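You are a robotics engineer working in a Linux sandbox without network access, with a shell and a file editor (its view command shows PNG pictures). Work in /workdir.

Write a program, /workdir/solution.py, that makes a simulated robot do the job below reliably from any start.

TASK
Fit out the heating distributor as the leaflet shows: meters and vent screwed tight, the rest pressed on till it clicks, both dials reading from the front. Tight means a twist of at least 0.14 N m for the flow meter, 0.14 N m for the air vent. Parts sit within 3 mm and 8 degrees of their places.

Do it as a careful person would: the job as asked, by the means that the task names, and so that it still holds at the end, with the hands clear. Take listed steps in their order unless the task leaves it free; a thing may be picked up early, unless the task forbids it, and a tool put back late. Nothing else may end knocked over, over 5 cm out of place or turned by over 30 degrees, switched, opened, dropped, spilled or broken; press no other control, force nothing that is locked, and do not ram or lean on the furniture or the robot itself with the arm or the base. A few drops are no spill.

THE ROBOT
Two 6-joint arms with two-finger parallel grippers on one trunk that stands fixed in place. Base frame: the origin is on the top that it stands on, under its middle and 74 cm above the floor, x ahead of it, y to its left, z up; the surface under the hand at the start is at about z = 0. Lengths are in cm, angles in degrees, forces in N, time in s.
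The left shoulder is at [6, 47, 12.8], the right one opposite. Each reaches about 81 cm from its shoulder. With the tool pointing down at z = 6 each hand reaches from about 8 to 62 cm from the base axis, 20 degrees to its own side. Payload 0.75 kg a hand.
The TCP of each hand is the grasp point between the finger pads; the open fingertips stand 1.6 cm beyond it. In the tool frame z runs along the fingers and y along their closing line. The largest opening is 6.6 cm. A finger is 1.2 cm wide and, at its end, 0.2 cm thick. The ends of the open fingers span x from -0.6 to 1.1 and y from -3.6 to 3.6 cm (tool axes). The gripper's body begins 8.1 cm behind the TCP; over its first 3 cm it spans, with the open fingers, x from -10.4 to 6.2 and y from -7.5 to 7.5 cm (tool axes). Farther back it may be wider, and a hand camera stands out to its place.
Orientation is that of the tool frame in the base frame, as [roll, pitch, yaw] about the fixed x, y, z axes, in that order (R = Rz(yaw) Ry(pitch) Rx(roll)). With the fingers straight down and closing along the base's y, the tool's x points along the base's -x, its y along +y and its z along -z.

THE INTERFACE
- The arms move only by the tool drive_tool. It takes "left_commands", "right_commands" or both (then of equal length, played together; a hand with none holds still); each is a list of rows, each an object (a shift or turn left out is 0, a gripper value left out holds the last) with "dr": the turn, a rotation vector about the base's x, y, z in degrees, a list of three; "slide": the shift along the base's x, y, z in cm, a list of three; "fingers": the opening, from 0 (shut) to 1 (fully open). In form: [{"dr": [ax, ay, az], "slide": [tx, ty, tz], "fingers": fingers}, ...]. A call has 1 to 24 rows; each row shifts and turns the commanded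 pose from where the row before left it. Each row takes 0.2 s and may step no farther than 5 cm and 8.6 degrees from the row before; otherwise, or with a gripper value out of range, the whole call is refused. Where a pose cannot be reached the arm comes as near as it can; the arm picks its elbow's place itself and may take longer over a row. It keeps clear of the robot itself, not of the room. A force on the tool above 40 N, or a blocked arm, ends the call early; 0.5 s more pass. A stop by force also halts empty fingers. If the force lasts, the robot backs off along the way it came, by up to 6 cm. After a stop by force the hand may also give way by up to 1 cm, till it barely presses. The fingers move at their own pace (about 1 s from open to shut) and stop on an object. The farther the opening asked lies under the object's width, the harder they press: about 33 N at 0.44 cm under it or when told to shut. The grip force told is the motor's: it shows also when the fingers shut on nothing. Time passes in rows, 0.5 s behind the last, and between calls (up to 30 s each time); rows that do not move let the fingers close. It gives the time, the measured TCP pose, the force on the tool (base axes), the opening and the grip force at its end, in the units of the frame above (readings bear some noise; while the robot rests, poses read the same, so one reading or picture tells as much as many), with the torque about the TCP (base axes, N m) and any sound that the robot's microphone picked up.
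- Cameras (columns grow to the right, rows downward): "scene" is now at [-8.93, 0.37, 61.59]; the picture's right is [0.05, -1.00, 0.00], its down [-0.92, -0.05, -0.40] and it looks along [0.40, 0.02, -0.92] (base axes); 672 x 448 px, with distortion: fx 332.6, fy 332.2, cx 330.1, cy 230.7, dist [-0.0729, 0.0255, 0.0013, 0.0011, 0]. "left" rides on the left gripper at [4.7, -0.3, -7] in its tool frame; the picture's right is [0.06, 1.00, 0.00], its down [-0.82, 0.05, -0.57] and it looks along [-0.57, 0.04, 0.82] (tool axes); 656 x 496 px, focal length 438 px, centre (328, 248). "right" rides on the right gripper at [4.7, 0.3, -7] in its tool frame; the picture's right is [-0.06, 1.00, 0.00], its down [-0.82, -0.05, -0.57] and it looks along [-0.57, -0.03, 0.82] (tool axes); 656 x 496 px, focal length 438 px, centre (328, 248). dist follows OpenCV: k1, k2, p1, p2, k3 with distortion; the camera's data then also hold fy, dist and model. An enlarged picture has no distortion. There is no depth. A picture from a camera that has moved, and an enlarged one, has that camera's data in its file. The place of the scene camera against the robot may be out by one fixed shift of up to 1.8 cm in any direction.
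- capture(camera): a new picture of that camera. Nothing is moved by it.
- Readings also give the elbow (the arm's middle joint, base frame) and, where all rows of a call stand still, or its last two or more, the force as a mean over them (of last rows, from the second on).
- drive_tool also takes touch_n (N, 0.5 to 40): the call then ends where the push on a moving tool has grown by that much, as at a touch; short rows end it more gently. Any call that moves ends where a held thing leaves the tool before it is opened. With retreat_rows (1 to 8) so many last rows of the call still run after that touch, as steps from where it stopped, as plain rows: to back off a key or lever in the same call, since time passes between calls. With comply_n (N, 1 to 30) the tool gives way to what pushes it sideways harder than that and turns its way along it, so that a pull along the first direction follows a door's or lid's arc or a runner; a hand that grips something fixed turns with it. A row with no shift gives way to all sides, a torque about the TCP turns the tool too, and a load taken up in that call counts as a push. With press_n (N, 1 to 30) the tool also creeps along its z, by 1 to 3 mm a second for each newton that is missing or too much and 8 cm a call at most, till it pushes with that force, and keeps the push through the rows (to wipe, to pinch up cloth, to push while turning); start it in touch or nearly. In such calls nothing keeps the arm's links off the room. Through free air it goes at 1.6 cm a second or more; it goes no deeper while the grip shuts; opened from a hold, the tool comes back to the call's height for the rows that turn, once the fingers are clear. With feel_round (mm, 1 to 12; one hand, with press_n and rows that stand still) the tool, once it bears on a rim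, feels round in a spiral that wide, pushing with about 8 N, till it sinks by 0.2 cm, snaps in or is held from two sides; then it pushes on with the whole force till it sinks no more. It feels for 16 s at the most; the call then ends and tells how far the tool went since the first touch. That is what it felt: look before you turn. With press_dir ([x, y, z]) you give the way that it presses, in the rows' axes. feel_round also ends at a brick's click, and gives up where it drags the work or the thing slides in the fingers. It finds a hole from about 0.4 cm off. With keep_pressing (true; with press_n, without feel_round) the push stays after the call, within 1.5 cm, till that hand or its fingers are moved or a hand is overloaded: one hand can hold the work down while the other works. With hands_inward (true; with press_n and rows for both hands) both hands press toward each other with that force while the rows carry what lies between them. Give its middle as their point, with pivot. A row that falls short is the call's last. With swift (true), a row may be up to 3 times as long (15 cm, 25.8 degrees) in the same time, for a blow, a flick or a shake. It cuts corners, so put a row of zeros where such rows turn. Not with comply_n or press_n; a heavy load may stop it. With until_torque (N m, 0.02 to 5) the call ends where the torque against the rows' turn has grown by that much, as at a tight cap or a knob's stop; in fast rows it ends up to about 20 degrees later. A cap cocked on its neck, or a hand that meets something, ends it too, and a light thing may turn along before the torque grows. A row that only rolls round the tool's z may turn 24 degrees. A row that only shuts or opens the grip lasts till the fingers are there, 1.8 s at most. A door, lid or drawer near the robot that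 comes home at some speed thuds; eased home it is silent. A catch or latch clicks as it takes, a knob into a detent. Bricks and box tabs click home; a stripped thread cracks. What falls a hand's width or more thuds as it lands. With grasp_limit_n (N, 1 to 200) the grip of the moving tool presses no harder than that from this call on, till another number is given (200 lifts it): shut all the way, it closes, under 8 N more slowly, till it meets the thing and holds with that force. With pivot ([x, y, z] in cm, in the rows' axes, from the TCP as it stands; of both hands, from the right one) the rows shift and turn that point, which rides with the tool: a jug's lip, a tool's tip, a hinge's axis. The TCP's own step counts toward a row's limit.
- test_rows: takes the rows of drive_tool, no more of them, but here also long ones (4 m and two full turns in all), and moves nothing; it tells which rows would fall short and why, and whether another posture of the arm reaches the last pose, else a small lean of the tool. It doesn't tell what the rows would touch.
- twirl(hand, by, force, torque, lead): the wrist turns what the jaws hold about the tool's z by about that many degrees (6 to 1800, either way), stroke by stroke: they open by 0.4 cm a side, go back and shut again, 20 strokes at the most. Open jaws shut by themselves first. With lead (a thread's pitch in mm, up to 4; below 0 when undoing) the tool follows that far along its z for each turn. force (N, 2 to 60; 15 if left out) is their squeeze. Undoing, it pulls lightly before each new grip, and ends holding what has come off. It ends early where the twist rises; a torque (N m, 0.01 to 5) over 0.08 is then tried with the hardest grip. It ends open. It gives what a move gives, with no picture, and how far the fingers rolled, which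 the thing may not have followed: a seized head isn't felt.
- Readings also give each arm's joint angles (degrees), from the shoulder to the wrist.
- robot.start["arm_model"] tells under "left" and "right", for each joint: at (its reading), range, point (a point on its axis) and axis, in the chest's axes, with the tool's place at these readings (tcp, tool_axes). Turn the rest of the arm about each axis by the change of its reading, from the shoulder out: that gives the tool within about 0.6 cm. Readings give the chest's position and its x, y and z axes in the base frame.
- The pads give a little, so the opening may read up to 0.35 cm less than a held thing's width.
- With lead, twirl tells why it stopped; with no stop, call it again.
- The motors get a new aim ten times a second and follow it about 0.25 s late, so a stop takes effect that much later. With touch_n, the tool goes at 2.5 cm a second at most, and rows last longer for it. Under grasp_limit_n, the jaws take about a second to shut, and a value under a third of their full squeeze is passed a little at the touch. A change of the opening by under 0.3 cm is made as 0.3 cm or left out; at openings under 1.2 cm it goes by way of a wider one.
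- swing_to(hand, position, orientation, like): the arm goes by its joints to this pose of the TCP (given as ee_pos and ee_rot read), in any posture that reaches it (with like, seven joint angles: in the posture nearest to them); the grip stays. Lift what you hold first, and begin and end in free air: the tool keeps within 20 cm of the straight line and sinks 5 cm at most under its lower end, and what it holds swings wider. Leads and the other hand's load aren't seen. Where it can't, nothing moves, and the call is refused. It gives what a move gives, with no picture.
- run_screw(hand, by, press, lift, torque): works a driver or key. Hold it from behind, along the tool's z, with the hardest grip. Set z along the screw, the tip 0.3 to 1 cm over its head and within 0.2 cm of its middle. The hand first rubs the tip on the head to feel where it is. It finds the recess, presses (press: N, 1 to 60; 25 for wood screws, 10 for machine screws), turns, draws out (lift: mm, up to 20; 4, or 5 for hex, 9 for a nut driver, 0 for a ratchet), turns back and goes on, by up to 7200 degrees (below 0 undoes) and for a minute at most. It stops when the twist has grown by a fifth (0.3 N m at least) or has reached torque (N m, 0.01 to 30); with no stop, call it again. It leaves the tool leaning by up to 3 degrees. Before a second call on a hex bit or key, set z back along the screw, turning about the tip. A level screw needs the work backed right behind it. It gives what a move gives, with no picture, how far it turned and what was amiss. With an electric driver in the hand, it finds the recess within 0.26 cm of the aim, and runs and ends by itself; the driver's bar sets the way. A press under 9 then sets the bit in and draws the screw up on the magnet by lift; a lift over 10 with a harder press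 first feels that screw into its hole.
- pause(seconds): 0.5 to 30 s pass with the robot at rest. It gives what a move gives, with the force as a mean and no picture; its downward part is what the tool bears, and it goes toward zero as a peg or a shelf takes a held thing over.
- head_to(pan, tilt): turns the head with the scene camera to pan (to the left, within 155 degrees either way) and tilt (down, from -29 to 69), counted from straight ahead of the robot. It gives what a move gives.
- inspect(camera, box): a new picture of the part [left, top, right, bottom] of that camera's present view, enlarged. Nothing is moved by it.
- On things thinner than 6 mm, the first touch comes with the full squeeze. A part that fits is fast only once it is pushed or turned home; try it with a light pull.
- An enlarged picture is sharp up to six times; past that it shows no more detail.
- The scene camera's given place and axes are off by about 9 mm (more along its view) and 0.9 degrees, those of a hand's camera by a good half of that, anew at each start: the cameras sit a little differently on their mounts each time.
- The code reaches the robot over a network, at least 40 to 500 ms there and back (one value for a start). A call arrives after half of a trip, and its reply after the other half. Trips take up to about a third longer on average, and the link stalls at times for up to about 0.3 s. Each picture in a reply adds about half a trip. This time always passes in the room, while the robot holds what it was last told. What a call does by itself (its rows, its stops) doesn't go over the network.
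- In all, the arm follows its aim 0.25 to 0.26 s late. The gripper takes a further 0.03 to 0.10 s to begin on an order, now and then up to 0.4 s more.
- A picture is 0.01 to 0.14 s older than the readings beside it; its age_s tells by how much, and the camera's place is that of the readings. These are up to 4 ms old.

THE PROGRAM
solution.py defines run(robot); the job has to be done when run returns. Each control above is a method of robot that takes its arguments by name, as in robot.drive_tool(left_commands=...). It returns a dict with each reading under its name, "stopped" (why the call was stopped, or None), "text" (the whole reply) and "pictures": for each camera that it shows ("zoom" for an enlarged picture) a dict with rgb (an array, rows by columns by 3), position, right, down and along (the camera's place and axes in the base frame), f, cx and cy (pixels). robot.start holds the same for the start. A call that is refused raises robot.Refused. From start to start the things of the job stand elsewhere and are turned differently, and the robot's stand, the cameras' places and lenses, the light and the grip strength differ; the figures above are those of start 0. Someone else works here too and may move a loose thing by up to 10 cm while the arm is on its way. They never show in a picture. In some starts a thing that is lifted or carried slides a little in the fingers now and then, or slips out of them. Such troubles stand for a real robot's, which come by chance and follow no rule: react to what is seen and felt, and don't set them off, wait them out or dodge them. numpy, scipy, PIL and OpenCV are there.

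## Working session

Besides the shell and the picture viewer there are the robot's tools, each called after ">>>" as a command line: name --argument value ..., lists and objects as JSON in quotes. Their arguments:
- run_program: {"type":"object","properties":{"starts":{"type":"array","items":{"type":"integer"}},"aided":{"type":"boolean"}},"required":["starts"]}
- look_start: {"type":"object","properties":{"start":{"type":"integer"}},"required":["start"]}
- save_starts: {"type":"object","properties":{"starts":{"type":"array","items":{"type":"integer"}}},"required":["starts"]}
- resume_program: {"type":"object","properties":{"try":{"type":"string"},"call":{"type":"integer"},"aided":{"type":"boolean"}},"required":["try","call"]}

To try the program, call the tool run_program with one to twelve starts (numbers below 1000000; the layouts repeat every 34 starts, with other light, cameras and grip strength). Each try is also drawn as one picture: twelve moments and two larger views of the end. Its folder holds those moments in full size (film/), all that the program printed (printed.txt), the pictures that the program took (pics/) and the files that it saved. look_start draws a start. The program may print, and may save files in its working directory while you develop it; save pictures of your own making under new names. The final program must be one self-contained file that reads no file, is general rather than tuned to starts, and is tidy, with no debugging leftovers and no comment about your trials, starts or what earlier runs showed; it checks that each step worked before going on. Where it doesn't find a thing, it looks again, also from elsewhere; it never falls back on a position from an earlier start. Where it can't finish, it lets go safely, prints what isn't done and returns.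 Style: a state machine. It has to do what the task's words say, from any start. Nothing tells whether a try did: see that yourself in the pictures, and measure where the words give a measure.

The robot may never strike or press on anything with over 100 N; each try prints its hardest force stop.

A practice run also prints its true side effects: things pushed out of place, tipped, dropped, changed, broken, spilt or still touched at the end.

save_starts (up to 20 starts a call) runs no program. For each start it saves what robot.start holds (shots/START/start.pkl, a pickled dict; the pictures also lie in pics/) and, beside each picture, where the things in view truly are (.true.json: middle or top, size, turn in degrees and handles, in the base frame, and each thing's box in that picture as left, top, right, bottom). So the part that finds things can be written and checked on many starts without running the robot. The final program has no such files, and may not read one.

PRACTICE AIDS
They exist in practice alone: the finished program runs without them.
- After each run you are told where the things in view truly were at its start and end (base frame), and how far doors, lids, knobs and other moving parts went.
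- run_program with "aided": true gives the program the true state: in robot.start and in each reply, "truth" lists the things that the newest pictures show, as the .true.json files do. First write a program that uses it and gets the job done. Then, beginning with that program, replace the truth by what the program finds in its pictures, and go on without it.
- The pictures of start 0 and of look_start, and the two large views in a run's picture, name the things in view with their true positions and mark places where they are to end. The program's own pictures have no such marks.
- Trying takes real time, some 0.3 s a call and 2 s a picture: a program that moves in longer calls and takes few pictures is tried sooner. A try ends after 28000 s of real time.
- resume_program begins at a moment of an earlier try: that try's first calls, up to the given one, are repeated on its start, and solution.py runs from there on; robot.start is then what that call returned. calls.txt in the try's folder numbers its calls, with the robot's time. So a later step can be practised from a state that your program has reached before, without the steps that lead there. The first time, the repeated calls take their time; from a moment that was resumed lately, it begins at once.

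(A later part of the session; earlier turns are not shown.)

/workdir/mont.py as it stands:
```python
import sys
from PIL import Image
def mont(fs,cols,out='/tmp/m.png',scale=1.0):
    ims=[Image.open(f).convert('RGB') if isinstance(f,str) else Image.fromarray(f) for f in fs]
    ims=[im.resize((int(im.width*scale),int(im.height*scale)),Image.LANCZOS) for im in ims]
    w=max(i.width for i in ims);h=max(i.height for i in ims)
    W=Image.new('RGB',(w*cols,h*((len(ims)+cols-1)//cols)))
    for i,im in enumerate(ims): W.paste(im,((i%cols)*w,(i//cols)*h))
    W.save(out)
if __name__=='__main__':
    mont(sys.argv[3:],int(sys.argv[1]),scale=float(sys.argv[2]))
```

```bash
cd /workdir && ls runs/021_start1/ | grep "^v09" | tr '\n' ' '; python3 - <<'EOF'
import cv2, numpy as np
d='runs/021_start1/'
a=cv2.imread(d+'v0901.jpg'); print(a.shape)
a=a[0:420,600:1400]
ims=[cv2.resize(a,(1312,689))]
cv2.imwrite('/tmp/m.png',ims[0])
EOF
ls runs/021_start1/pics | sed -n '1,400p' | tail -60 | tr '\n' ' '
```

```text
v0901.jpg v0909.jpg v0947.jpg v0979.jpg v0981.jpg v0986.jpg v0988.jpg v0994.jpg v0997.jpg v0999.jpg (860, 1914, 3)
606_left.json 606_left.png 611_left.json 611_left.png 614_left.json 614_left.png 622_left.json 622_left.png 624_left.json 624_left.png 626_left.json 626_left.png 632_left.json 632_left.png 634_left.json 634_left.png 638_left.json 638_left.png 646_left.json 646_left.png 649_right.json 649_right.png 658_right.json 658_right.png 661_left.json 661_left.png 663_left.json 663_left.png 668_left.json 668_left.png 670_left.json 670_left.png 673_left.json 673_left.png 681_left.json 681_left.png 683_left.json 683_left.png 685_left.json 685_left.png 690_left.json 690_left.png 692_left.json 692_left.png 695_left.json 695_left.png 705_left.json 705_left.png 707_left.json 707_left.png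 709_left.json 709_left.png 714_left.json 714_left.png 716_left.json 716_left.png 720_left.json 720_left.png 727_left.json 727_left.png 
```

View /tmp/m.png

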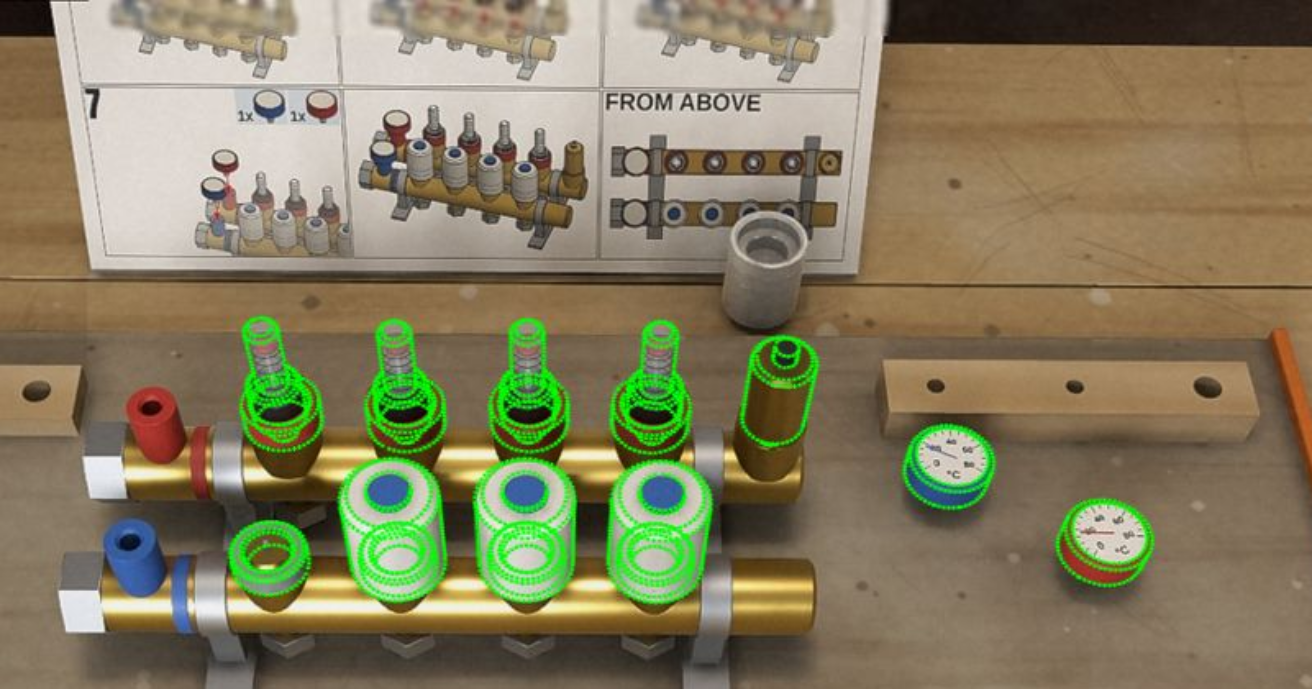

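```bash
cd /workdir && ls runs/021_start1/pics | grep -E "^9[0-3][0-9]_.*png" | tr '\n' ' '; ls runs/021_start1/ | grep -v "^v0\|^v1" | tr '\n' ' '; cd runs/021_start1/pics; python3 ../../../mont.py 3 0.66 $(ls | grep -E "^9[0-3][0-9]_right.png" | head -6)
```

```text
900_left.png 902_left.png 905_left.png 914_left.png 917_right.png 919_right.png 925_right.png 928_right.png 932_right.png 939_right.png calls.txt film film.png lags.pkl log.txt pics printed.txt solution.py 
```

View /tmp/m.png

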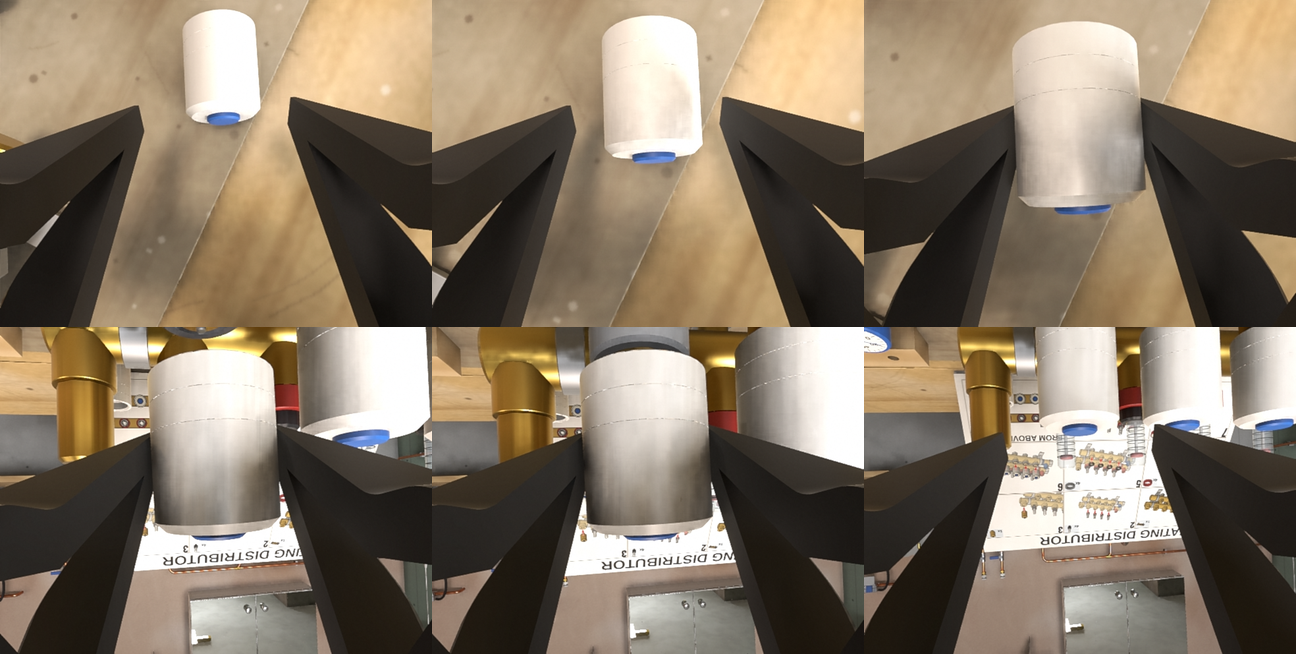

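```bash
cd /workdir/runs/021_start1/pics; ls | grep png | sort -n | awk -F_ '$1>950 && $1<1020' | tr '\n' ' '; python3 ../../../mont.py 3 0.66 $(ls | grep png | sort -n | awk -F_ '$1>965 && $1<1010' | grep right | head -6)
```

```text
951_right.png 954_left.png 957_scene.png 958_zoom.png 959_zoom.png 960_zoom.png 961_zoom.png 962_zoom.png 963_zoom.png 965_scene.png 966_zoom.png 967_zoom.png 968_zoom.png 969_zoom.png 970_zoom.png 971_zoom.png 973_right.png 975_right.png 977_right.png 979_right.png 981_right.png 983_right.png 985_right.png 988_left.png 990_left.png 992_left.png 994_left.png 996_left.png 998_left.png 1000_left.png 1003_scene.png 1004_zoom.png 1005_zoom.png 1006_zoom.png 1007_zoom.png 1008_zoom.png 1009_zoom.png 1011_right.png 1013_right.png 1015_right.png 1017_right.png 1019_right.png 
```

View /tmp/m.png

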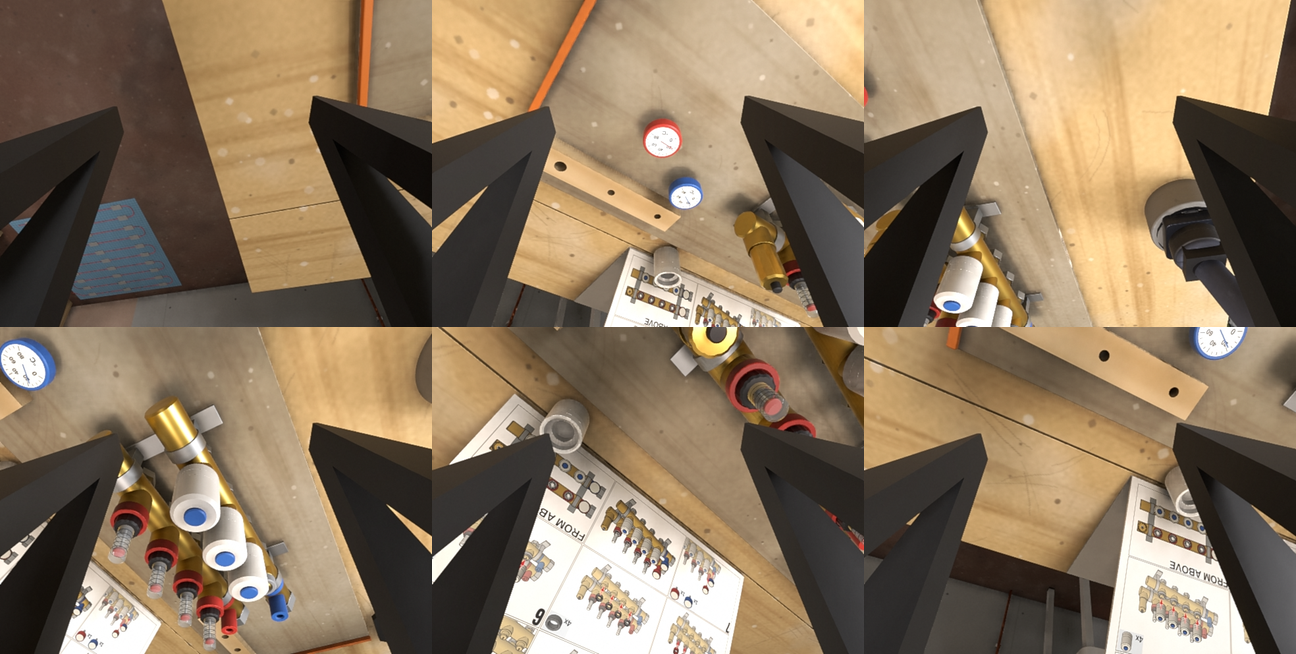

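```bash
cd /workdir && ./S 21 3 | awk '/actuator/{f=1} f' | grep -v "^CARRY" | head -90
```

```text
APPROACH #657 t1185 ('actuator head', 0) left sb0.0 at [46.23 -16.36 3.22] tilt 91 cost 9.7 right slant 6 elbow 80
SET_DOWN #669 t1209 ('actuator head', 0) right sb0.0 at [21.69 -0.03 6.15] tilt 90 cost 9.6 right slant 5 elbow 81
APPROACH #674 t1214 ('actuator head', 0) right sb0.6 at [30.79 -42.87 3.22] tilt 90 cost 5.2 right slant 25 elbow 1
 #684 drive_tool stopped in row 6 (right hand): the held thing left the tool; the commanded pose is now the measured one
MISHAP #684 carry stopped in row 6 (right hand): the held thing left the tool; the commanded pose is now the measured one
RECOVER #684 t1232 ('actuator head', 0) right sb1.6
LOST #686 t1235 ('actuator head', 0) right sb1.6
 survey scene [0, 0, 0, 0, 4, 1, 1] missing [0, 0, 0, 0, 0, 0, 0]
APPROACH #695 t1238 ('actuator head', 0) right sb2.3 at [31.32 -43.85 3.22] tilt 90 cost 5.2 right slant 25 elbow 1
PERCH #707 t1264 ('actuator head', 0) right sb2.3 at [27.88 1.79 13.95] tilt 2 cost 5.5 right slant 65 elbow 107
PRESS_ON_TOP #716 t1273 ('actuator head', 0) right sb2.3 at [27.72 1.88 10.87] tilt 0 cost 0.5 left slant 5 elbow 7
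APPROACH #730 t1299 ('actuator head', 1) left sb0.0 at [27.82 1.75 10.84] tilt 0 cost 1.0 right slant 5 elbow 60
DRAW_OFF #735 t1312 ('actuator head', 1) right sb0.0
PERCH #748 t1326 ('actuator head', 1) right sb0.0 at [27.75 -3.57 13.29] tilt 1 cost 0.2 right slant 5 elbow 79
PRESS #755 t1334 ('actuator head', 1) right sb0.0
 #757 drive_tool heard: snap
APPROACH #760 t1339 ('actuator head', 0) right sb3.8 at [23.14 -30.02 3.08] tilt 91 cost 8.0 right slant 42 elbow 1
PERCH #771 t1359 ('actuator head', 0) right sb3.8 at [28.36 1.52 14.] tilt 3 cost 5.0 right slant 50 elbow 57
PRESS_ON_TOP #782 t1371 ('actuator head', 0) right sb3.8 at [27.69 1.82 10.83] tilt 0 cost 0.5 left slant 5 elbow 7
 spot #796 False sup 0.00 agr 0.00 shr 0.00 moved [0. 0. 0.] 0 tilt 0 seat [-0.07 -0.07 0.] 
 spot #796 False sup 0.00 agr 0.00 shr 0.00 moved [0. 0. 0.] 0 tilt 0 seat [-0.07 -0.07 0.] 
LOST #796 t1395 ('actuator head', 0) left sb5.3
 survey scene [0, 0, 0, 0, 2, 1, 1] missing [0, 0, 0, 0, 1, 0, 0]
APPROACH #805 t1402 ('actuator head', 0) left sb6.0 at [21.75 -0.22 3.41] tilt 91 cost 5.2 left slant 41 elbow 63
 #818 drive_tool heard: pop, snap
PUT_AWAY #825 t1440 ('actuator head', 0) left sb6.0
SET_DOWN #827 t1448 ('actuator head', 0) left sb7.0 at [27.38 1.13 15.63] tilt 1 cost 3.4 left slant 30 elbow 83
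APPROACH #834 t1455 ('actuator head', 0) left sb7.6 at [20.89 -35.6 3.08] tilt 91 cost 7.1 right slant 41 elbow 138
 spot #839 False sup 0.73 agr 0.49 shr 0.98 moved [0. 0. 0.] 0 tilt 90 TRUE [0.12 0.27 -0.05] tilt 90 yaw 58.0 z [0.7, 5.7]
MISHAP #839 pick the actuator head isn't where it was
RECOVER #839 t1469 ('actuator head', 0) right sb8.6
APPROACH #841 t1472 ('actuator head', 0) right sb8.6 at [20.65 -35.54 3.25] tilt 90 cost 7.8 right slant 40 elbow 1
 spot #845 False sup 0.74 agr 0.49 shr 1.00 moved [0. 0. 0.] 0 tilt 90 TRUE [0.1 0.27 -0.05] tilt 90 yaw 58.0 z [0.7, 5.7]
MISHAP #845 pick the actuator head isn't where it was
RECOVER #845 t1476 ('actuator head', 0) right sb9.6
APPROACH #847 t1480 ('actuator head', 0) right sb9.6 at [20.68 -35.54 3.25] tilt 90 cost 8.2 right slant 5 elbow 14
PUT_AWAY #868 t1515 ('actuator head', 0) right sb9.6
SET_DOWN #870 t1523 ('actuator head', 0) right sb10.6 at [27.97 1.94 15.66] tilt 1 cost 3.0 right slant 20 elbow 91
APPROACH #877 t1530 ('actuator head', 0) right sb11.2 at [10.31 -9.02 2.19] tilt 90 cost 5.5 left slant 41 elbow 96
 spot #882 False sup 0.72 agr 0.47 shr 1.00 moved [0. 0. 0.] 0 tilt 90 TRUE [0.1 0.37 0.] tilt 90 yaw 171.0 z [-0.2, 4.2]
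MISHAP #882 pick the actuator head isn't where it was
RECOVER #882 t1544 ('actuator head', 0) left sb12.2
APPROACH #884 t1547 ('actuator head', 0) left sb12.2 at [10.4 -9.18 2.] tilt 90 cost 5.9 left slant 32 elbow 88
PUT_AWAY #903 t1579 ('actuator head', 0) left sb12.2
SET_DOWN #905 t1587 ('actuator head', 0) left sb13.2 at [28.08 1.71 15.57] tilt 1 cost 3.2 left slant 10 elbow 74
APPROACH #912 t1595 ('actuator head', 0) left sb13.8 at [11.82 1. 2.47] tilt 0 cost 0.5 left slant 5 elbow 93
 #924 drive_tool heard: pop
PERCH #925 t1611 ('actuator head', 0) left sb13.8 at [27.78 2.12 14.39] tilt 1 cost 0.3 left slant 6 elbow 73
PRESS #931 t1618 ('actuator head', 0) left sb13.8
APPROACH #938 t1625 ('actuator head', 0) left sb15.3 at [27.83 1.79 10.87] tilt 0 cost 0.3 left slant 5 elbow 72
DRAW_OFF #942 t1629 ('actuator head', 0) left sb15.3
SET_DOWN #952 t1643 ('actuator head', 0) left sb15.3 at [12.02 0.04 4.96] tilt 0 cost 2.3 left slant 5 elbow 90
PRESS_ON_TOP #957 t1649 ('adaptor ring', 0) left sb0.0 at [27.87 1.72 8.61] tilt 1 cost 0.3 left slant 5 elbow 75
 #963 drive_tool heard: snap
APPROACH #966 t1660 ('actuator head', 3) left sb0.0 at [10.24 10.89 3.02] tilt 20 cost 0.8 right slant 20 elbow 68
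PERCH #979 t1687 ('actuator head', 3) right sb0.0 at [27.82 -14.6 14.] tilt 0 cost 0.8 right slant 10 elbow 108
PRESS #985 t1693 ('actuator head', 3) right sb0.0
PRESS_ON_TOP #992 t1700 ('actuator head', 3) right sb1.5 at [27.82 -14.79 10.84] tilt 0 cost 0.1 right slant 0 elbo
APPROACH #1004 t1715 ('actuator head', 2) right sb0.0 at [27.84 -14.82 10.9] tilt 0 cost 0.1 right slant 0 elbow 10
DRAW_OFF #1008 t1719 ('actuator head', 2) right sb0.0
PERCH #1018 t1730 ('actuator head', 2) right sb0.0 at [27.8 -9.37 14.17] tilt 0 cost 0.0 right slant 1 elbow 87
PRESS #1024 t1737 ('actuator head', 2) right sb0.0
 #1026 drive_tool heard: snap
APPROACH #1029 t1742 ('actuator head', 3) right sb3.0 at [12.02 -0.03 2.48] tilt 0 cost 0.2 right slant 0 elbow 84
PERCH #1040 t1758 ('actuator head', 3) right sb3.0 at [27.72 -14.62 13.89] tilt 0 cost 0.0 right slant 0 elbow 100
PRESS #1046 t1765 ('actuator head', 3) right sb3.0
PRESS_ON_TOP #1053 t1772 ('actuator head', 3) right sb4.5 at [27.89 -14.81 10.85] tilt 0 cost 0.1 right slant 0 elb
 #1062 drive_tool stopped in row 1 (right hand) at 40 N 
APPROACH #1065 t1786 ('actuator head', 3) right sb6.0 at [27.85 -14.85 10.9] tilt 0 cost 0.1 right slant 0 elbow 10
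DRAW_OFF #1069 t1791 ('actuator head', 3) right sb6.0
PERCH #1079 t1803 ('actuator head', 3) right sb6.0 at [27.78 -14.71 13.84] tilt 0 cost 0.0 right slant 1 elbow 100
PRESS #1084 t1808 ('actuator head', 3) right sb6.0
PRESS_ON_TOP #1091 t1815 ('actuator head', 3) right sb7.5 at [27.9 -14.84 10.84] tilt 0 cost 0.1 right slant 0 elbo
 #1101 drive_tool stopped in row 1 (right hand) at 40 N 
 #1102 drive_tool stopped in row 1 (right hand) at 40 N 
APPROACH #1105 t1832 ('actuator head', 3) right sb9.0 at [27.89 -14.87 10.89] tilt 0 cost 0.1 right slant 0 elbow 1
DRAW_OFF #1109 t1836 ('actuator head', 3) right sb9.0
PERCH #1119 t1848 ('actuator head', 3) right sb9.0 at [27.75 -14.78 13.87] tilt 0 cost 0.0 right slant 0 elbow 100
PRESS #1125 t1854 ('actuator head', 3) right sb9.0
PRESS_ON_TOP #1132 t1862 ('actuator head', 3) right sb10.5 at [27.83 -14.75 10.84] tilt 0 cost 0.1 right slant 0 el
 #1143 drive_tool stopped in row 1 (right hand) at 42 N 
APPROACH #1146 t1878 ('actuator head', 3) right sb12.0 at [27.8 -14.85 10.9] tilt 0 cost 0.1 right slant 0 elbow 10
DRAW_OFF #1150 t1882 ('actuator head', 3) right sb12.0
PERCH #1160 t1894 ('actuator head', 3) right sb12.0 at [27.81 -14.71 13.82] tilt 0 cost 0.0 right slant 0 elbow 100
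PRESS #1167 t1902 ('actuator head', 3) right sb12.0
PRESS_ON_TOP #1174 t1909 ('actuator head', 3) right sb13.5 at [27.87 -14.75 10.83] tilt 0 cost 0.1 right slant 0 el
 #1185 drive_tool stopped in row 1 (right hand) at 41 N 
APPROACH #1188 t1925 ('actuator head', 3) right sb15.0 at [27.83 -14.82 10.9] tilt 0 cost 0.1 right slant 0 elbow 1
DRAW_OFF #1192 t1930 ('actuator head', 3) right sb15.0
SET_DOWN #1202 t1944 ('actuator head', 3) right sb15.0 at [10.96 -9.07 4.96] tilt 0 cost 2.0 right slant 0 elbow 10
```

```bash
cd /workdir && W=170 ./L 21 4 | grep -v "^ settle" | awk '/^FINISH/{exit} {print}' | sed -n 1,75p
```

```text
GET_BEARINGS #0 t0 cpu0 None left sb0.0
 survey scene [4, 1, 4, 4, 4, 1, 1] missing [0, 0, 0, 0, 0, 0, 0]
 survey scene [4, 1, 4, 4, 4, 1, 1] missing [0, 0, 0, 0, 0, 0, 0]
CHOOSE #27 t40 cpu12 None right sb0.0
APPROACH #27 t40 cpu13 ('flow meter', 0) right sb0.0 at [42.24 32.3 4.84] tilt 0 cost 4.4 left slant 20 open 3.4 elbow 123
 spot #30 True sup 0.71 agr 0.93 shr 0.99 moved [-0.05 0.06 0.07] 0 tilt 0 TRUE [0.07 -0.22 -0.11] tilt 0 yaw -90.0 z [1.4, 8.2]
PICK #30 t49 cpu13 ('flow meter', 0) left sb0.0 at [42.19 32.36 4.91] tilt 0 cost 4.2 left slant 20 open 3.4 elbow 123
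 spot #32 True sup 0.70 agr 0.92 shr 0.99 moved [0.02 -0. -0.07] 0 tilt 0 TRUE [0.05 -0.22 -0.04] tilt 0 yaw -90.0 z [1.4, 8.2]
 shut #36 tool moved [0.11 -0.03 0.08] F [3.0, -2.6, -0.2] T [0.03, -0.13, -0.02] w 2.24/30
 hold #38 True sup 0.65 agr 0.98 shr 1.00 moved [0.12 -0.01 0.05] turn 0.3 grip [0.27 -0. 0.96] w 2.24 TRUE [0.04 -0.2 -0.] tilt 0 yaw -90.0 z [4.1, 10.9]
CARRY #38 t55 cpu13 ('flow meter', 0) left sb0.0
 hold #40 True sup 0.64 agr 0.99 shr 1.00 moved [-0.03 -0.01 0.01] turn 0.6 grip [0.24 -0.01 0.97] w 2.24 TRUE [0.06 -0.15 -0.05] tilt 1 yaw -99.0 z [10.5, 17.4]
PERCH #40 t59 cpu13 ('flow meter', 0) left sb0.0 at [35.51 -1.24 14.05] tilt 1 cost 4.6 left slant 20 open 3.4 elbow 64
 hold #44 True sup 0.65 agr 0.98 shr 1.00 moved [0.03 0. -0.01] turn 0.9 grip [0.27 -0.01 0.96] w 2.24 TRUE [-0. -0.12 -0.12] tilt 0 yaw -99.0 z [9.6, 16.4]
 down #48 [-0. -0.13 0.41] rel [-0.08 0.09 0.98] [-0.08 0.04] F [1.2, -9.5, 15.3] T [0.41, 0.37, 0.04] w 2.24/30
 down #49 [0. -0.03 0.76] rel [-0.06 0.03 0.96] [0.61 -0.12] F [6.4, -15.0, 5.3] T [0.3, 0.22, 0.12] w 2.24/30
 push -2.0 rel [0.05 0.04 0.5] [-0.08 -0.26] F [5.9, -7.5, 7.8] T [0.3, 0.19, 0.02] w 2.24/30
 spot #53 True sup 0.72 agr 0.92 shr 0.99 moved [-0. 0.01 0.04] 0 tilt 0 seat [0.04 0.01 0.54] TRUE [0.15 -0.16 -0.12] tilt 0 yaw -99.0 z [8.3, 15.1]
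CHOOSE #53 t69 cpu14 ('flow meter', 0) left sb0.0
TURN #53 t69 cpu14 ('flow meter', 0) left sb0.0
SCREW #54 t74 cpu14 ('flow meter', 0) right sb0.0
 spot #57 True sup 0.61 agr 0.86 shr 1.00 moved [0.1 -0.02 -0.02] 0 tilt 0 seat [-0.02 -0.02 0.53] TRUE [0.05 -0.09 -0.06] tilt 0 yaw -99.0 z [8.3, 15.1]
 shut #63 tool moved [0.05 -0.08 0.03] F [10.3, 13.0, 6.2] T [-0.33, 0.13, 0.05] w 2.28/14
 sweep 80>0 turned 0 off [0.03 0.05 0.05] F [-9.3, -13.9, 0.4] T [-0.2, 0.22, 0.08] w 2.28/14
 sweep 0>-80 turned 80 off [0.07 -0.02 0.07] F [-4.9, -8.0, 0.8] T [0.03, 0.04, 0.08] w 2.28/14
 sweep -80>-160 turned 160 off [0.03 -0.03 0.06] F [15.1, 20.1, 4.9] T [-0.29, 0.21, 0.08] w 2.28/15
 sweep -160>-240 turned 240 off [-0.01 -0.02 0.05] F [5.2, 5.3, -1.1] T [0.28, -0.24, 0.03] w 2.28/15
 shut #73 tool moved [0.06 -0.12 0.02] F [10.5, 13.2, 6.0] T [-0.37, 0.16, 0.01] w 2.28/15
 sweep 80>0 turned 320 off [0.02 0.09 0.07] F [-4.6, -7.2, -0.6] T [-0.1, 0.29, 0.07] w 2.28/14
 sweep 0>-80 turned 400 off [0.1 0.03 0.06] F [-6.8, -10.5, 1.0] T [0.06, -0.29, 0.04] w 2.28/14
 sweep -80>-160 turned 480 off [0.08 -0.05 0.06] F [15.4, 21.8, 4.4] T [-0.4, 0.23, 0.04] w 2.28/14
 sweep -160>-240 turned 560 off [-0.02 -0.03 0.08] F [3.3, 3.3, -3.9] T [0.35, -0.07, 0.03] w 2.28/15
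 shut #83 tool moved [0.02 -0.01 0.05] F [0.0, -2.1, 0.7] T [0.11, 0.0, 0.01] w 2.28/15
 sweep 80>0 turned 640 off [-0.02 0.01 0.05] F [-8.4, -13.0, 0.5] T [0.03, 0.22, 0.09] w 2.28/14
 sweep 0>-80 turned 720 off [0.01 -0.01 0.05] F [10.3, 14.9, 8.9] T [-0.44, 0.16, 0.07] w 2.28/14
 sweep -80>-160 turned 800 off [0.04 -0. 0.06] F [13.7, 19.7, 2.3] T [-0.16, 0.11, 0.07] w 2.28/15
 sweep -160>-240 turned 880 off [0. -0.02 0.06] F [10.2, 13.3, 2.9] T [-0.03, 0.08, 0.05] w 2.28/15
 shut #96 tool moved [0.01 -0.05 -0.] F [0.7, -0.7, -0.6] T [0.13, 0.06, -0.04] w 2.28/14
 sweep 80>50 turned 960 off [-0.02 -0.02 0.11] F [-7.9, -12.4, -1.4] T [-0.23, 0.2, 0.07] w 2.28/15
 sweep 50>20 turned 990 off [0.01 -0.01 0.13] F [-13.2, -21.7, -2.7] T [0.29, -0.12, 0.04] w 2.28/14
 sweep 20>-10 turned 1020 off [-0.01 0.02 0.08] F [-7.8, -12.0, 0.1] T [-0.25, 0.29, 0.08] w 2.28/14
 sweep -10>-40 turned 1050 off [0.01 0.01 0.11] F [0.2, -1.3, -0.1] T [-0.14, 0.17, 0.23] w 2.28/14
 sweep -40>-52 turned 1080 off [0.02 0.01 0.13] F [-4.4, -9.1, -0.6] T [0.1, 0.02, 0.19] w 2.30/15
 spot #104 True sup 0.65 agr 0.87 shr 1.00 moved [0.02 -0.13 0.14] 0 tilt 0 seat [-0.04 0.06 0.24] TRUE [0.1 -0.03 -0.29] tilt 0 yaw -93.0 z [7.8, 14.6]
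CHOOSE #104 t175 cpu15 ('flow meter', 0) right sb0.0
APPROACH #104 t175 cpu15 ('flow meter', 1) right sb0.0 at [42.18 37.94 4.91] tilt 0 cost 3.0 left slant 5 open 3.4 elbow 115
 spot #107 True sup 0.70 agr 0.94 shr 1.00 moved [-0.15 -0.01 0.06] 0 tilt 0 TRUE [0.1 -0.26 -0.17] tilt 0 yaw -90.0 z [1.4, 8.2]
PICK #107 t182 cpu15 ('flow meter', 1) left sb0.0 at [42.03 37.93 4.97] tilt 0 cost 2.8 left slant 5 open 3.4 elbow 115
 spot #109 True sup 0.73 agr 0.94 shr 1.00 moved [0.07 -0.01 -0.06] 0 tilt 0 TRUE [0.03 -0.25 -0.1] tilt 0 yaw -90.0 z [1.4, 8.2]
 shut #112 tool moved [-0.01 -0.01 -0.03] F [3.2, -1.2, -0.2] T [0.07, 0.14, -0.01] w 2.24/30
 hold #114 True sup 0.67 agr 0.96 shr 1.00 moved [-0.02 -0.02 0.04] turn 0.1 grip [0.21 -0.01 0.97] w 2.24 TRUE [0.03 -0.22 -0.04] tilt 0 yaw -90.0 z [4.1, 10.9]
CARRY #114 t188 cpu15 ('flow meter', 1) left sb0.0
 hold #116 True sup 0.67 agr 0.96 shr 1.00 moved [0.01 -0.01 -0.02] turn 0.2 grip [0.22 -0.02 0.96] w 2.24 TRUE [0.15 -0.04 -0.06] tilt 1 yaw -142.0 z [10.6, 17.4]
PERCH #116 t192 cpu16 ('flow meter', 1) left sb0.0 at [31.05 2.12 14.06] tilt 1 cost 2.7 left slant 5 open 3.4 elbow 68
 hold #119 True sup 0.66 agr 0.96 shr 1.00 moved [-0. -0. 0.] turn 0.1 grip [0.22 -0.02 0.96] w 2.24 TRUE [0.11 -0.11 -0.15] tilt 0 yaw -143.0 z [9.3, 16.1]
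 down #120 [-0.02 -0.02 0.05] rel [0. 0.03 0.62] [0.01 -0.04] F [2.0, -4.2, 4.9] T [0.32, 0.03, 0.01] w 2.24/30
 down #121 [-0.02 -0.01 0.32] rel [0.01 0.02 0.52] [0. -0.04] F [6.6, -12.3, 16.7] T [0.52, 0.19, 0.0] w 2.24/30
 spot #124 True sup 0.72 agr 0.89 shr 1.00 moved [-0.01 0.04 0.12] 0 tilt 0 seat [0.05 0.01 0.64] TRUE [0.08 -0.07 -0.19] tilt 0 yaw -143.0 z [8.3, 15.1]
CHOOSE #124 t198 cpu16 ('flow meter', 1) left sb0.0
TURN #124 t198 cpu16 ('flow meter', 1) left sb0.0
SCREW #124 t198 cpu16 ('flow meter', 1) left sb0.0
 spot #126 True sup 0.74 agr 0.85 shr 1.00 moved [0.05 -0.1 0.03] 0 tilt 0 seat [-0.04 0.05 0.67] TRUE [0.03 0.02 -0.19] tilt 0 yaw -143.0 z [8.3, 15.1]
 shut #132 tool moved [-0.04 -0.04 0.01] F [4.7, -6.8, 0.1] T [0.18, 0.22, 0.0] w 2.28/14
 sweep 320>240 turned 0 off [0.05 0.02 0.08] F [-8.1, 12.0, -0.6] T [0.21, 0.01, 0.08] w 2.28/14
 sweep 240>160 turned 80 off [0.08 -0.03 0.08] F [0.7, -2.7, 0.2] T [0.0, 0.04, 0.06] w 2.28/14
 sweep 160>80 turned 160 off [0.01 -0.08 0.1] F [12.3, -22.8, 4.1] T [0.04, 0.21, 0.08] w 2.28/14
 sweep 80>0 turned 240 off [0. -0.03 0.07] F [7.7, -14.8, 4.9] T [-0.04, 0.05, 0.03] w 2.28/14
 shut #143 tool moved [-0.02 -0.02 0.04] F [1.9, -3.4, -0.2] T [0.0, 0.12, 0.0] w 2.28/15
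 sweep 320>240 turned 320 off [0.03 0.02 0.06] F [-5.2, 8.6, -0.2] T [0.06, -0.18, 0.04] w 2.28/15
 sweep 240>160 turned 400 off [0.02 0. 0.09] F [0.1, 0.9, 0.4] T [-0.02, -0.14, 0.07] w 2.28/14
 sweep 160>80 turned 480 off [0.01 -0.01 0.09] F [12.3, -22.1, 4.1] T [0.2, 0.09, 0.05] w 2.28/15
 sweep 80>0 turned 560 off [0. -0.01 0.07] F [8.3, -15.9, 5.0] T [0.26, -0.09, 0.04] w 2.28/15
 shut #154 tool moved [0.03 -0.06 0.01] F [6.3, -9.4, -0.2] T [0.17, 0.23, 0.01] w 2.28/15
 sweep 320>240 turned 640 off [0.04 -0. 0.07] F [-1.9, 3.0, -1.6] T [0.43, 0.17, 0.1] w 2.28/15
 sweep 240>160 turned 720 off [0.04 -0.02 0.08] F [-11.2, 18.9, -6.4] T [-0.47, -0.13, 0.07] w 2.28/15
```

```bash
cd /workdir && n=$(grep -n "MISHAP" runs/021_start4/log.txt | head -3); echo "$n"; W=160 ./L 21 4 255 440 | grep -v "^ settle" | grep -v "^ sweep.*turned [1-8]\?[0-9]\?[0-9] " | head -90
```

```text
146:MISHAP #237 screw the flow meter is tight but not home
168:MISHAP #263 carry the flow meter isn't between the fingers
437:MISHAP #683 carry stopped in row 21 (right hand): the held thing left the tool; the commanded pose is now the measured one
 spot #256 True sup 0.75 agr 0.89 shr 1.00 moved [0.01 -0. -0.04] 0 tilt 0 TRUE [0.12 -0.08 -0.11] tilt 0 yaw -90.0 z [1.4, 8.2]
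 shut #259 tool moved [0.05 -0.03 -0.04] F [6.0, -2.5, 0.1] T [0.25, 0.23, -0.06] w 2.24/30
 hold #261 False sup 0.42 agr 0.84 shr 1.00 moved [0. 0. 0.] turn 0.0 grip [0.19 0. 0.91] w 2.26 TRUE [0.06 -0.04 -1.32] tilt 1 yaw -90.0 z [2.9, 9.7]
CARRY #261 t442 cpu21 ('flow meter', 3) left sb0.0
MISHAP #263 carry the flow meter isn't between the fingers
RECOVER #263 t446 cpu21 ('flow meter', 3) left sb1.0
LOST #265 t449 cpu21 ('flow meter', 3) left sb1.0
 survey scene [0, 1, 4, 4, 4, 1, 1] missing [1, 0, 0, 0, 0, 0, 0]
CHOOSE #274 t454 cpu25 ('flow meter', 3) left sb1.7
SEARCH #274 t454 cpu25 ('flow meter', 3) left sb1.7
 survey scene [0, 1, 4, 4, 4, 1, 1] missing [1, 0, 0, 0, 0, 0, 0]
 D 0.84 726 [-0.09 0.12 -0.03 0.06 -0.03 0.04]
 D 0.74 712 [-0.06 -0.17 -0.08 -0.21 -0.04 0.13]
 D 0.68 472 [-0.06 -0.24 -0.18 -0.22 0.05 0.26]
CHOOSE #311 t498 cpu32 ('flow meter', 3) right sb6.7
SEARCH #311 t498 cpu32 ('flow meter', 3) right sb6.7
 D 0.82 1749 [-0.06 0.16 0.11 0.15 -0.05 -0.24]
 survey scene [0, 1, 4, 4, 4, 1, 1] missing [1, 0, 0, 0, 0, 0, 0]
 D 0.70 487 [0.01 -0.19 -0.13 -0.19 0.02 0.23]
CHOOSE #349 t539 cpu38 ('flow meter', 3) right sb11.7
SEARCH #349 t539 cpu38 ('flow meter', 3) right sb11.7
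 D 0.82 1756 [-0.13 0.14 0.09 0.13 -0.04 -0.16]
 survey scene [0, 1, 4, 4, 4, 1, 1] missing [1, 0, 0, 0, 0, 0, 0]
 D 0.64 357 [0.16 0.06 0.03 0.05 -0.03 -0.11]
 D 0.70 485 [-0.02 -0.11 -0.15 -0.21 0.01 0.2]
CHOOSE #387 t581 cpu45 ('flow meter', 3) right sb16.7
APPROACH #387 t581 cpu45 ('air vent', 0) right sb0.0 at [41.88 -32.24 5.12] tilt 0 cost 3.7 right slant 30 open 3.9 elbow 131
 spot #389 True sup 0.78 agr 0.96 shr 0.98 moved [0.27 0.08 -0.22] 0 tilt 0 TRUE [-0.3 -0.32 0.3] tilt 0 yaw -90.0 z [2.2, 8.2]
PICK #389 t583 cpu45 ('air vent', 0) right sb0.0 at [42.15 -32.15 4.9] tilt 0 cost 3.5 right slant 30 open 3.9 elbow 130
 spot #391 True sup 0.78 agr 0.95 shr 0.99 moved [-0.06 0.03 0.09] 0 tilt 0 TRUE [-0.24 -0.35 0.21] tilt 0 yaw -90.0 z [2.2, 8.2]
 shut #394 tool moved [0.02 -0.01 -0.04] F [4.3, 0.6, 0.3] T [0.01, 0.37, -0.02] w 2.70/30
 hold #396 True sup 0.64 agr 0.88 shr 1.00 moved [0.01 -0.01 -0.07] turn 0.8 grip [0.19 -0.01 0.66] w 2.70 TRUE [-0.22 -0.29 0.19] tilt 1 yaw -90.0 z [5.0, 11.0
CARRY #396 t589 cpu45 ('air vent', 0) right sb0.0
 D 0.65 407 [-0.27 0.05 0.12 0.09 0.08 -0.02]
 hold #399 True sup 0.65 agr 0.90 shr 1.00 moved [0.04 0.01 -0.03] turn 0.4 grip [0.22 -0. 0.64] w 2.70 TRUE [0.18 0.04 -0.21] tilt 1 yaw -46.0 z [9.8, 15.9]
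PERCH #399 t596 cpu46 ('air vent', 0) right sb0.0 at [18.61 12.75 13.01] tilt 1 cost 2.9 right slant 30 open 3.9 elbow 67
 hold #401 True sup 0.65 agr 0.90 shr 1.00 moved [-0.01 0. -0.] turn 0.3 grip [0.22 -0. 0.63] w 2.70 TRUE [0.14 0.07 -0.09] tilt 1 yaw -45.0 z [9.1, 15.2]
 down #405 [-0.04 -0.05 0.05] rel [-0.01 0.05 0.62] [-0.01 0.19] F [0.2, 1.9, 4.8] T [-0.27, 0.18, -0.04] w 2.70/30
 down #406 [-0.03 -0.05 0.29] rel [-0.01 0.05 0.49] [0.02 0.11] F [-2.8, -11.3, 6.6] T [-0.24, 0.15, 0.01] w 2.70/30
 spot #409 True sup 0.79 agr 0.94 shr 0.99 moved [0.02 0.06 0.01] 0 tilt 0 seat [0.01 0.01 0.5] TRUE [0.14 0.01 -0.05] tilt 0 yaw -46.0 z [8.3, 14.3]
CHOOSE #409 t604 cpu46 ('air vent', 0) right sb0.0
TURN #409 t604 cpu46 ('air vent', 0) right sb0.0
SCREW #411 t611 cpu46 ('air vent', 0) left sb0.0
 spot #413 True sup 0.74 agr 0.87 shr 1.00 moved [0.02 0. 0.01] 0 tilt 0 seat [-0.01 -0.02 0.51] TRUE [0.11 -0. -0.04] tilt 0 yaw -46.0 z [8.3, 14.3]
 shut #416 tool moved [0.03 0.08 -0.14] F [0.4, 0.5, 0.4] T [-0.09, -0.29, -0.02] w 2.72/14
 shut #427 tool moved [0.06 -0.04 -0.01] F [4.0, -6.9, 1.4] T [0.22, 0.33, -0.03] w 2.72/14
 shut #437 tool moved [0.04 0.02 0.] F [0.7, 1.1, 0.3] T [-0.23, -0.2, -0.06] w 2.72/15
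```

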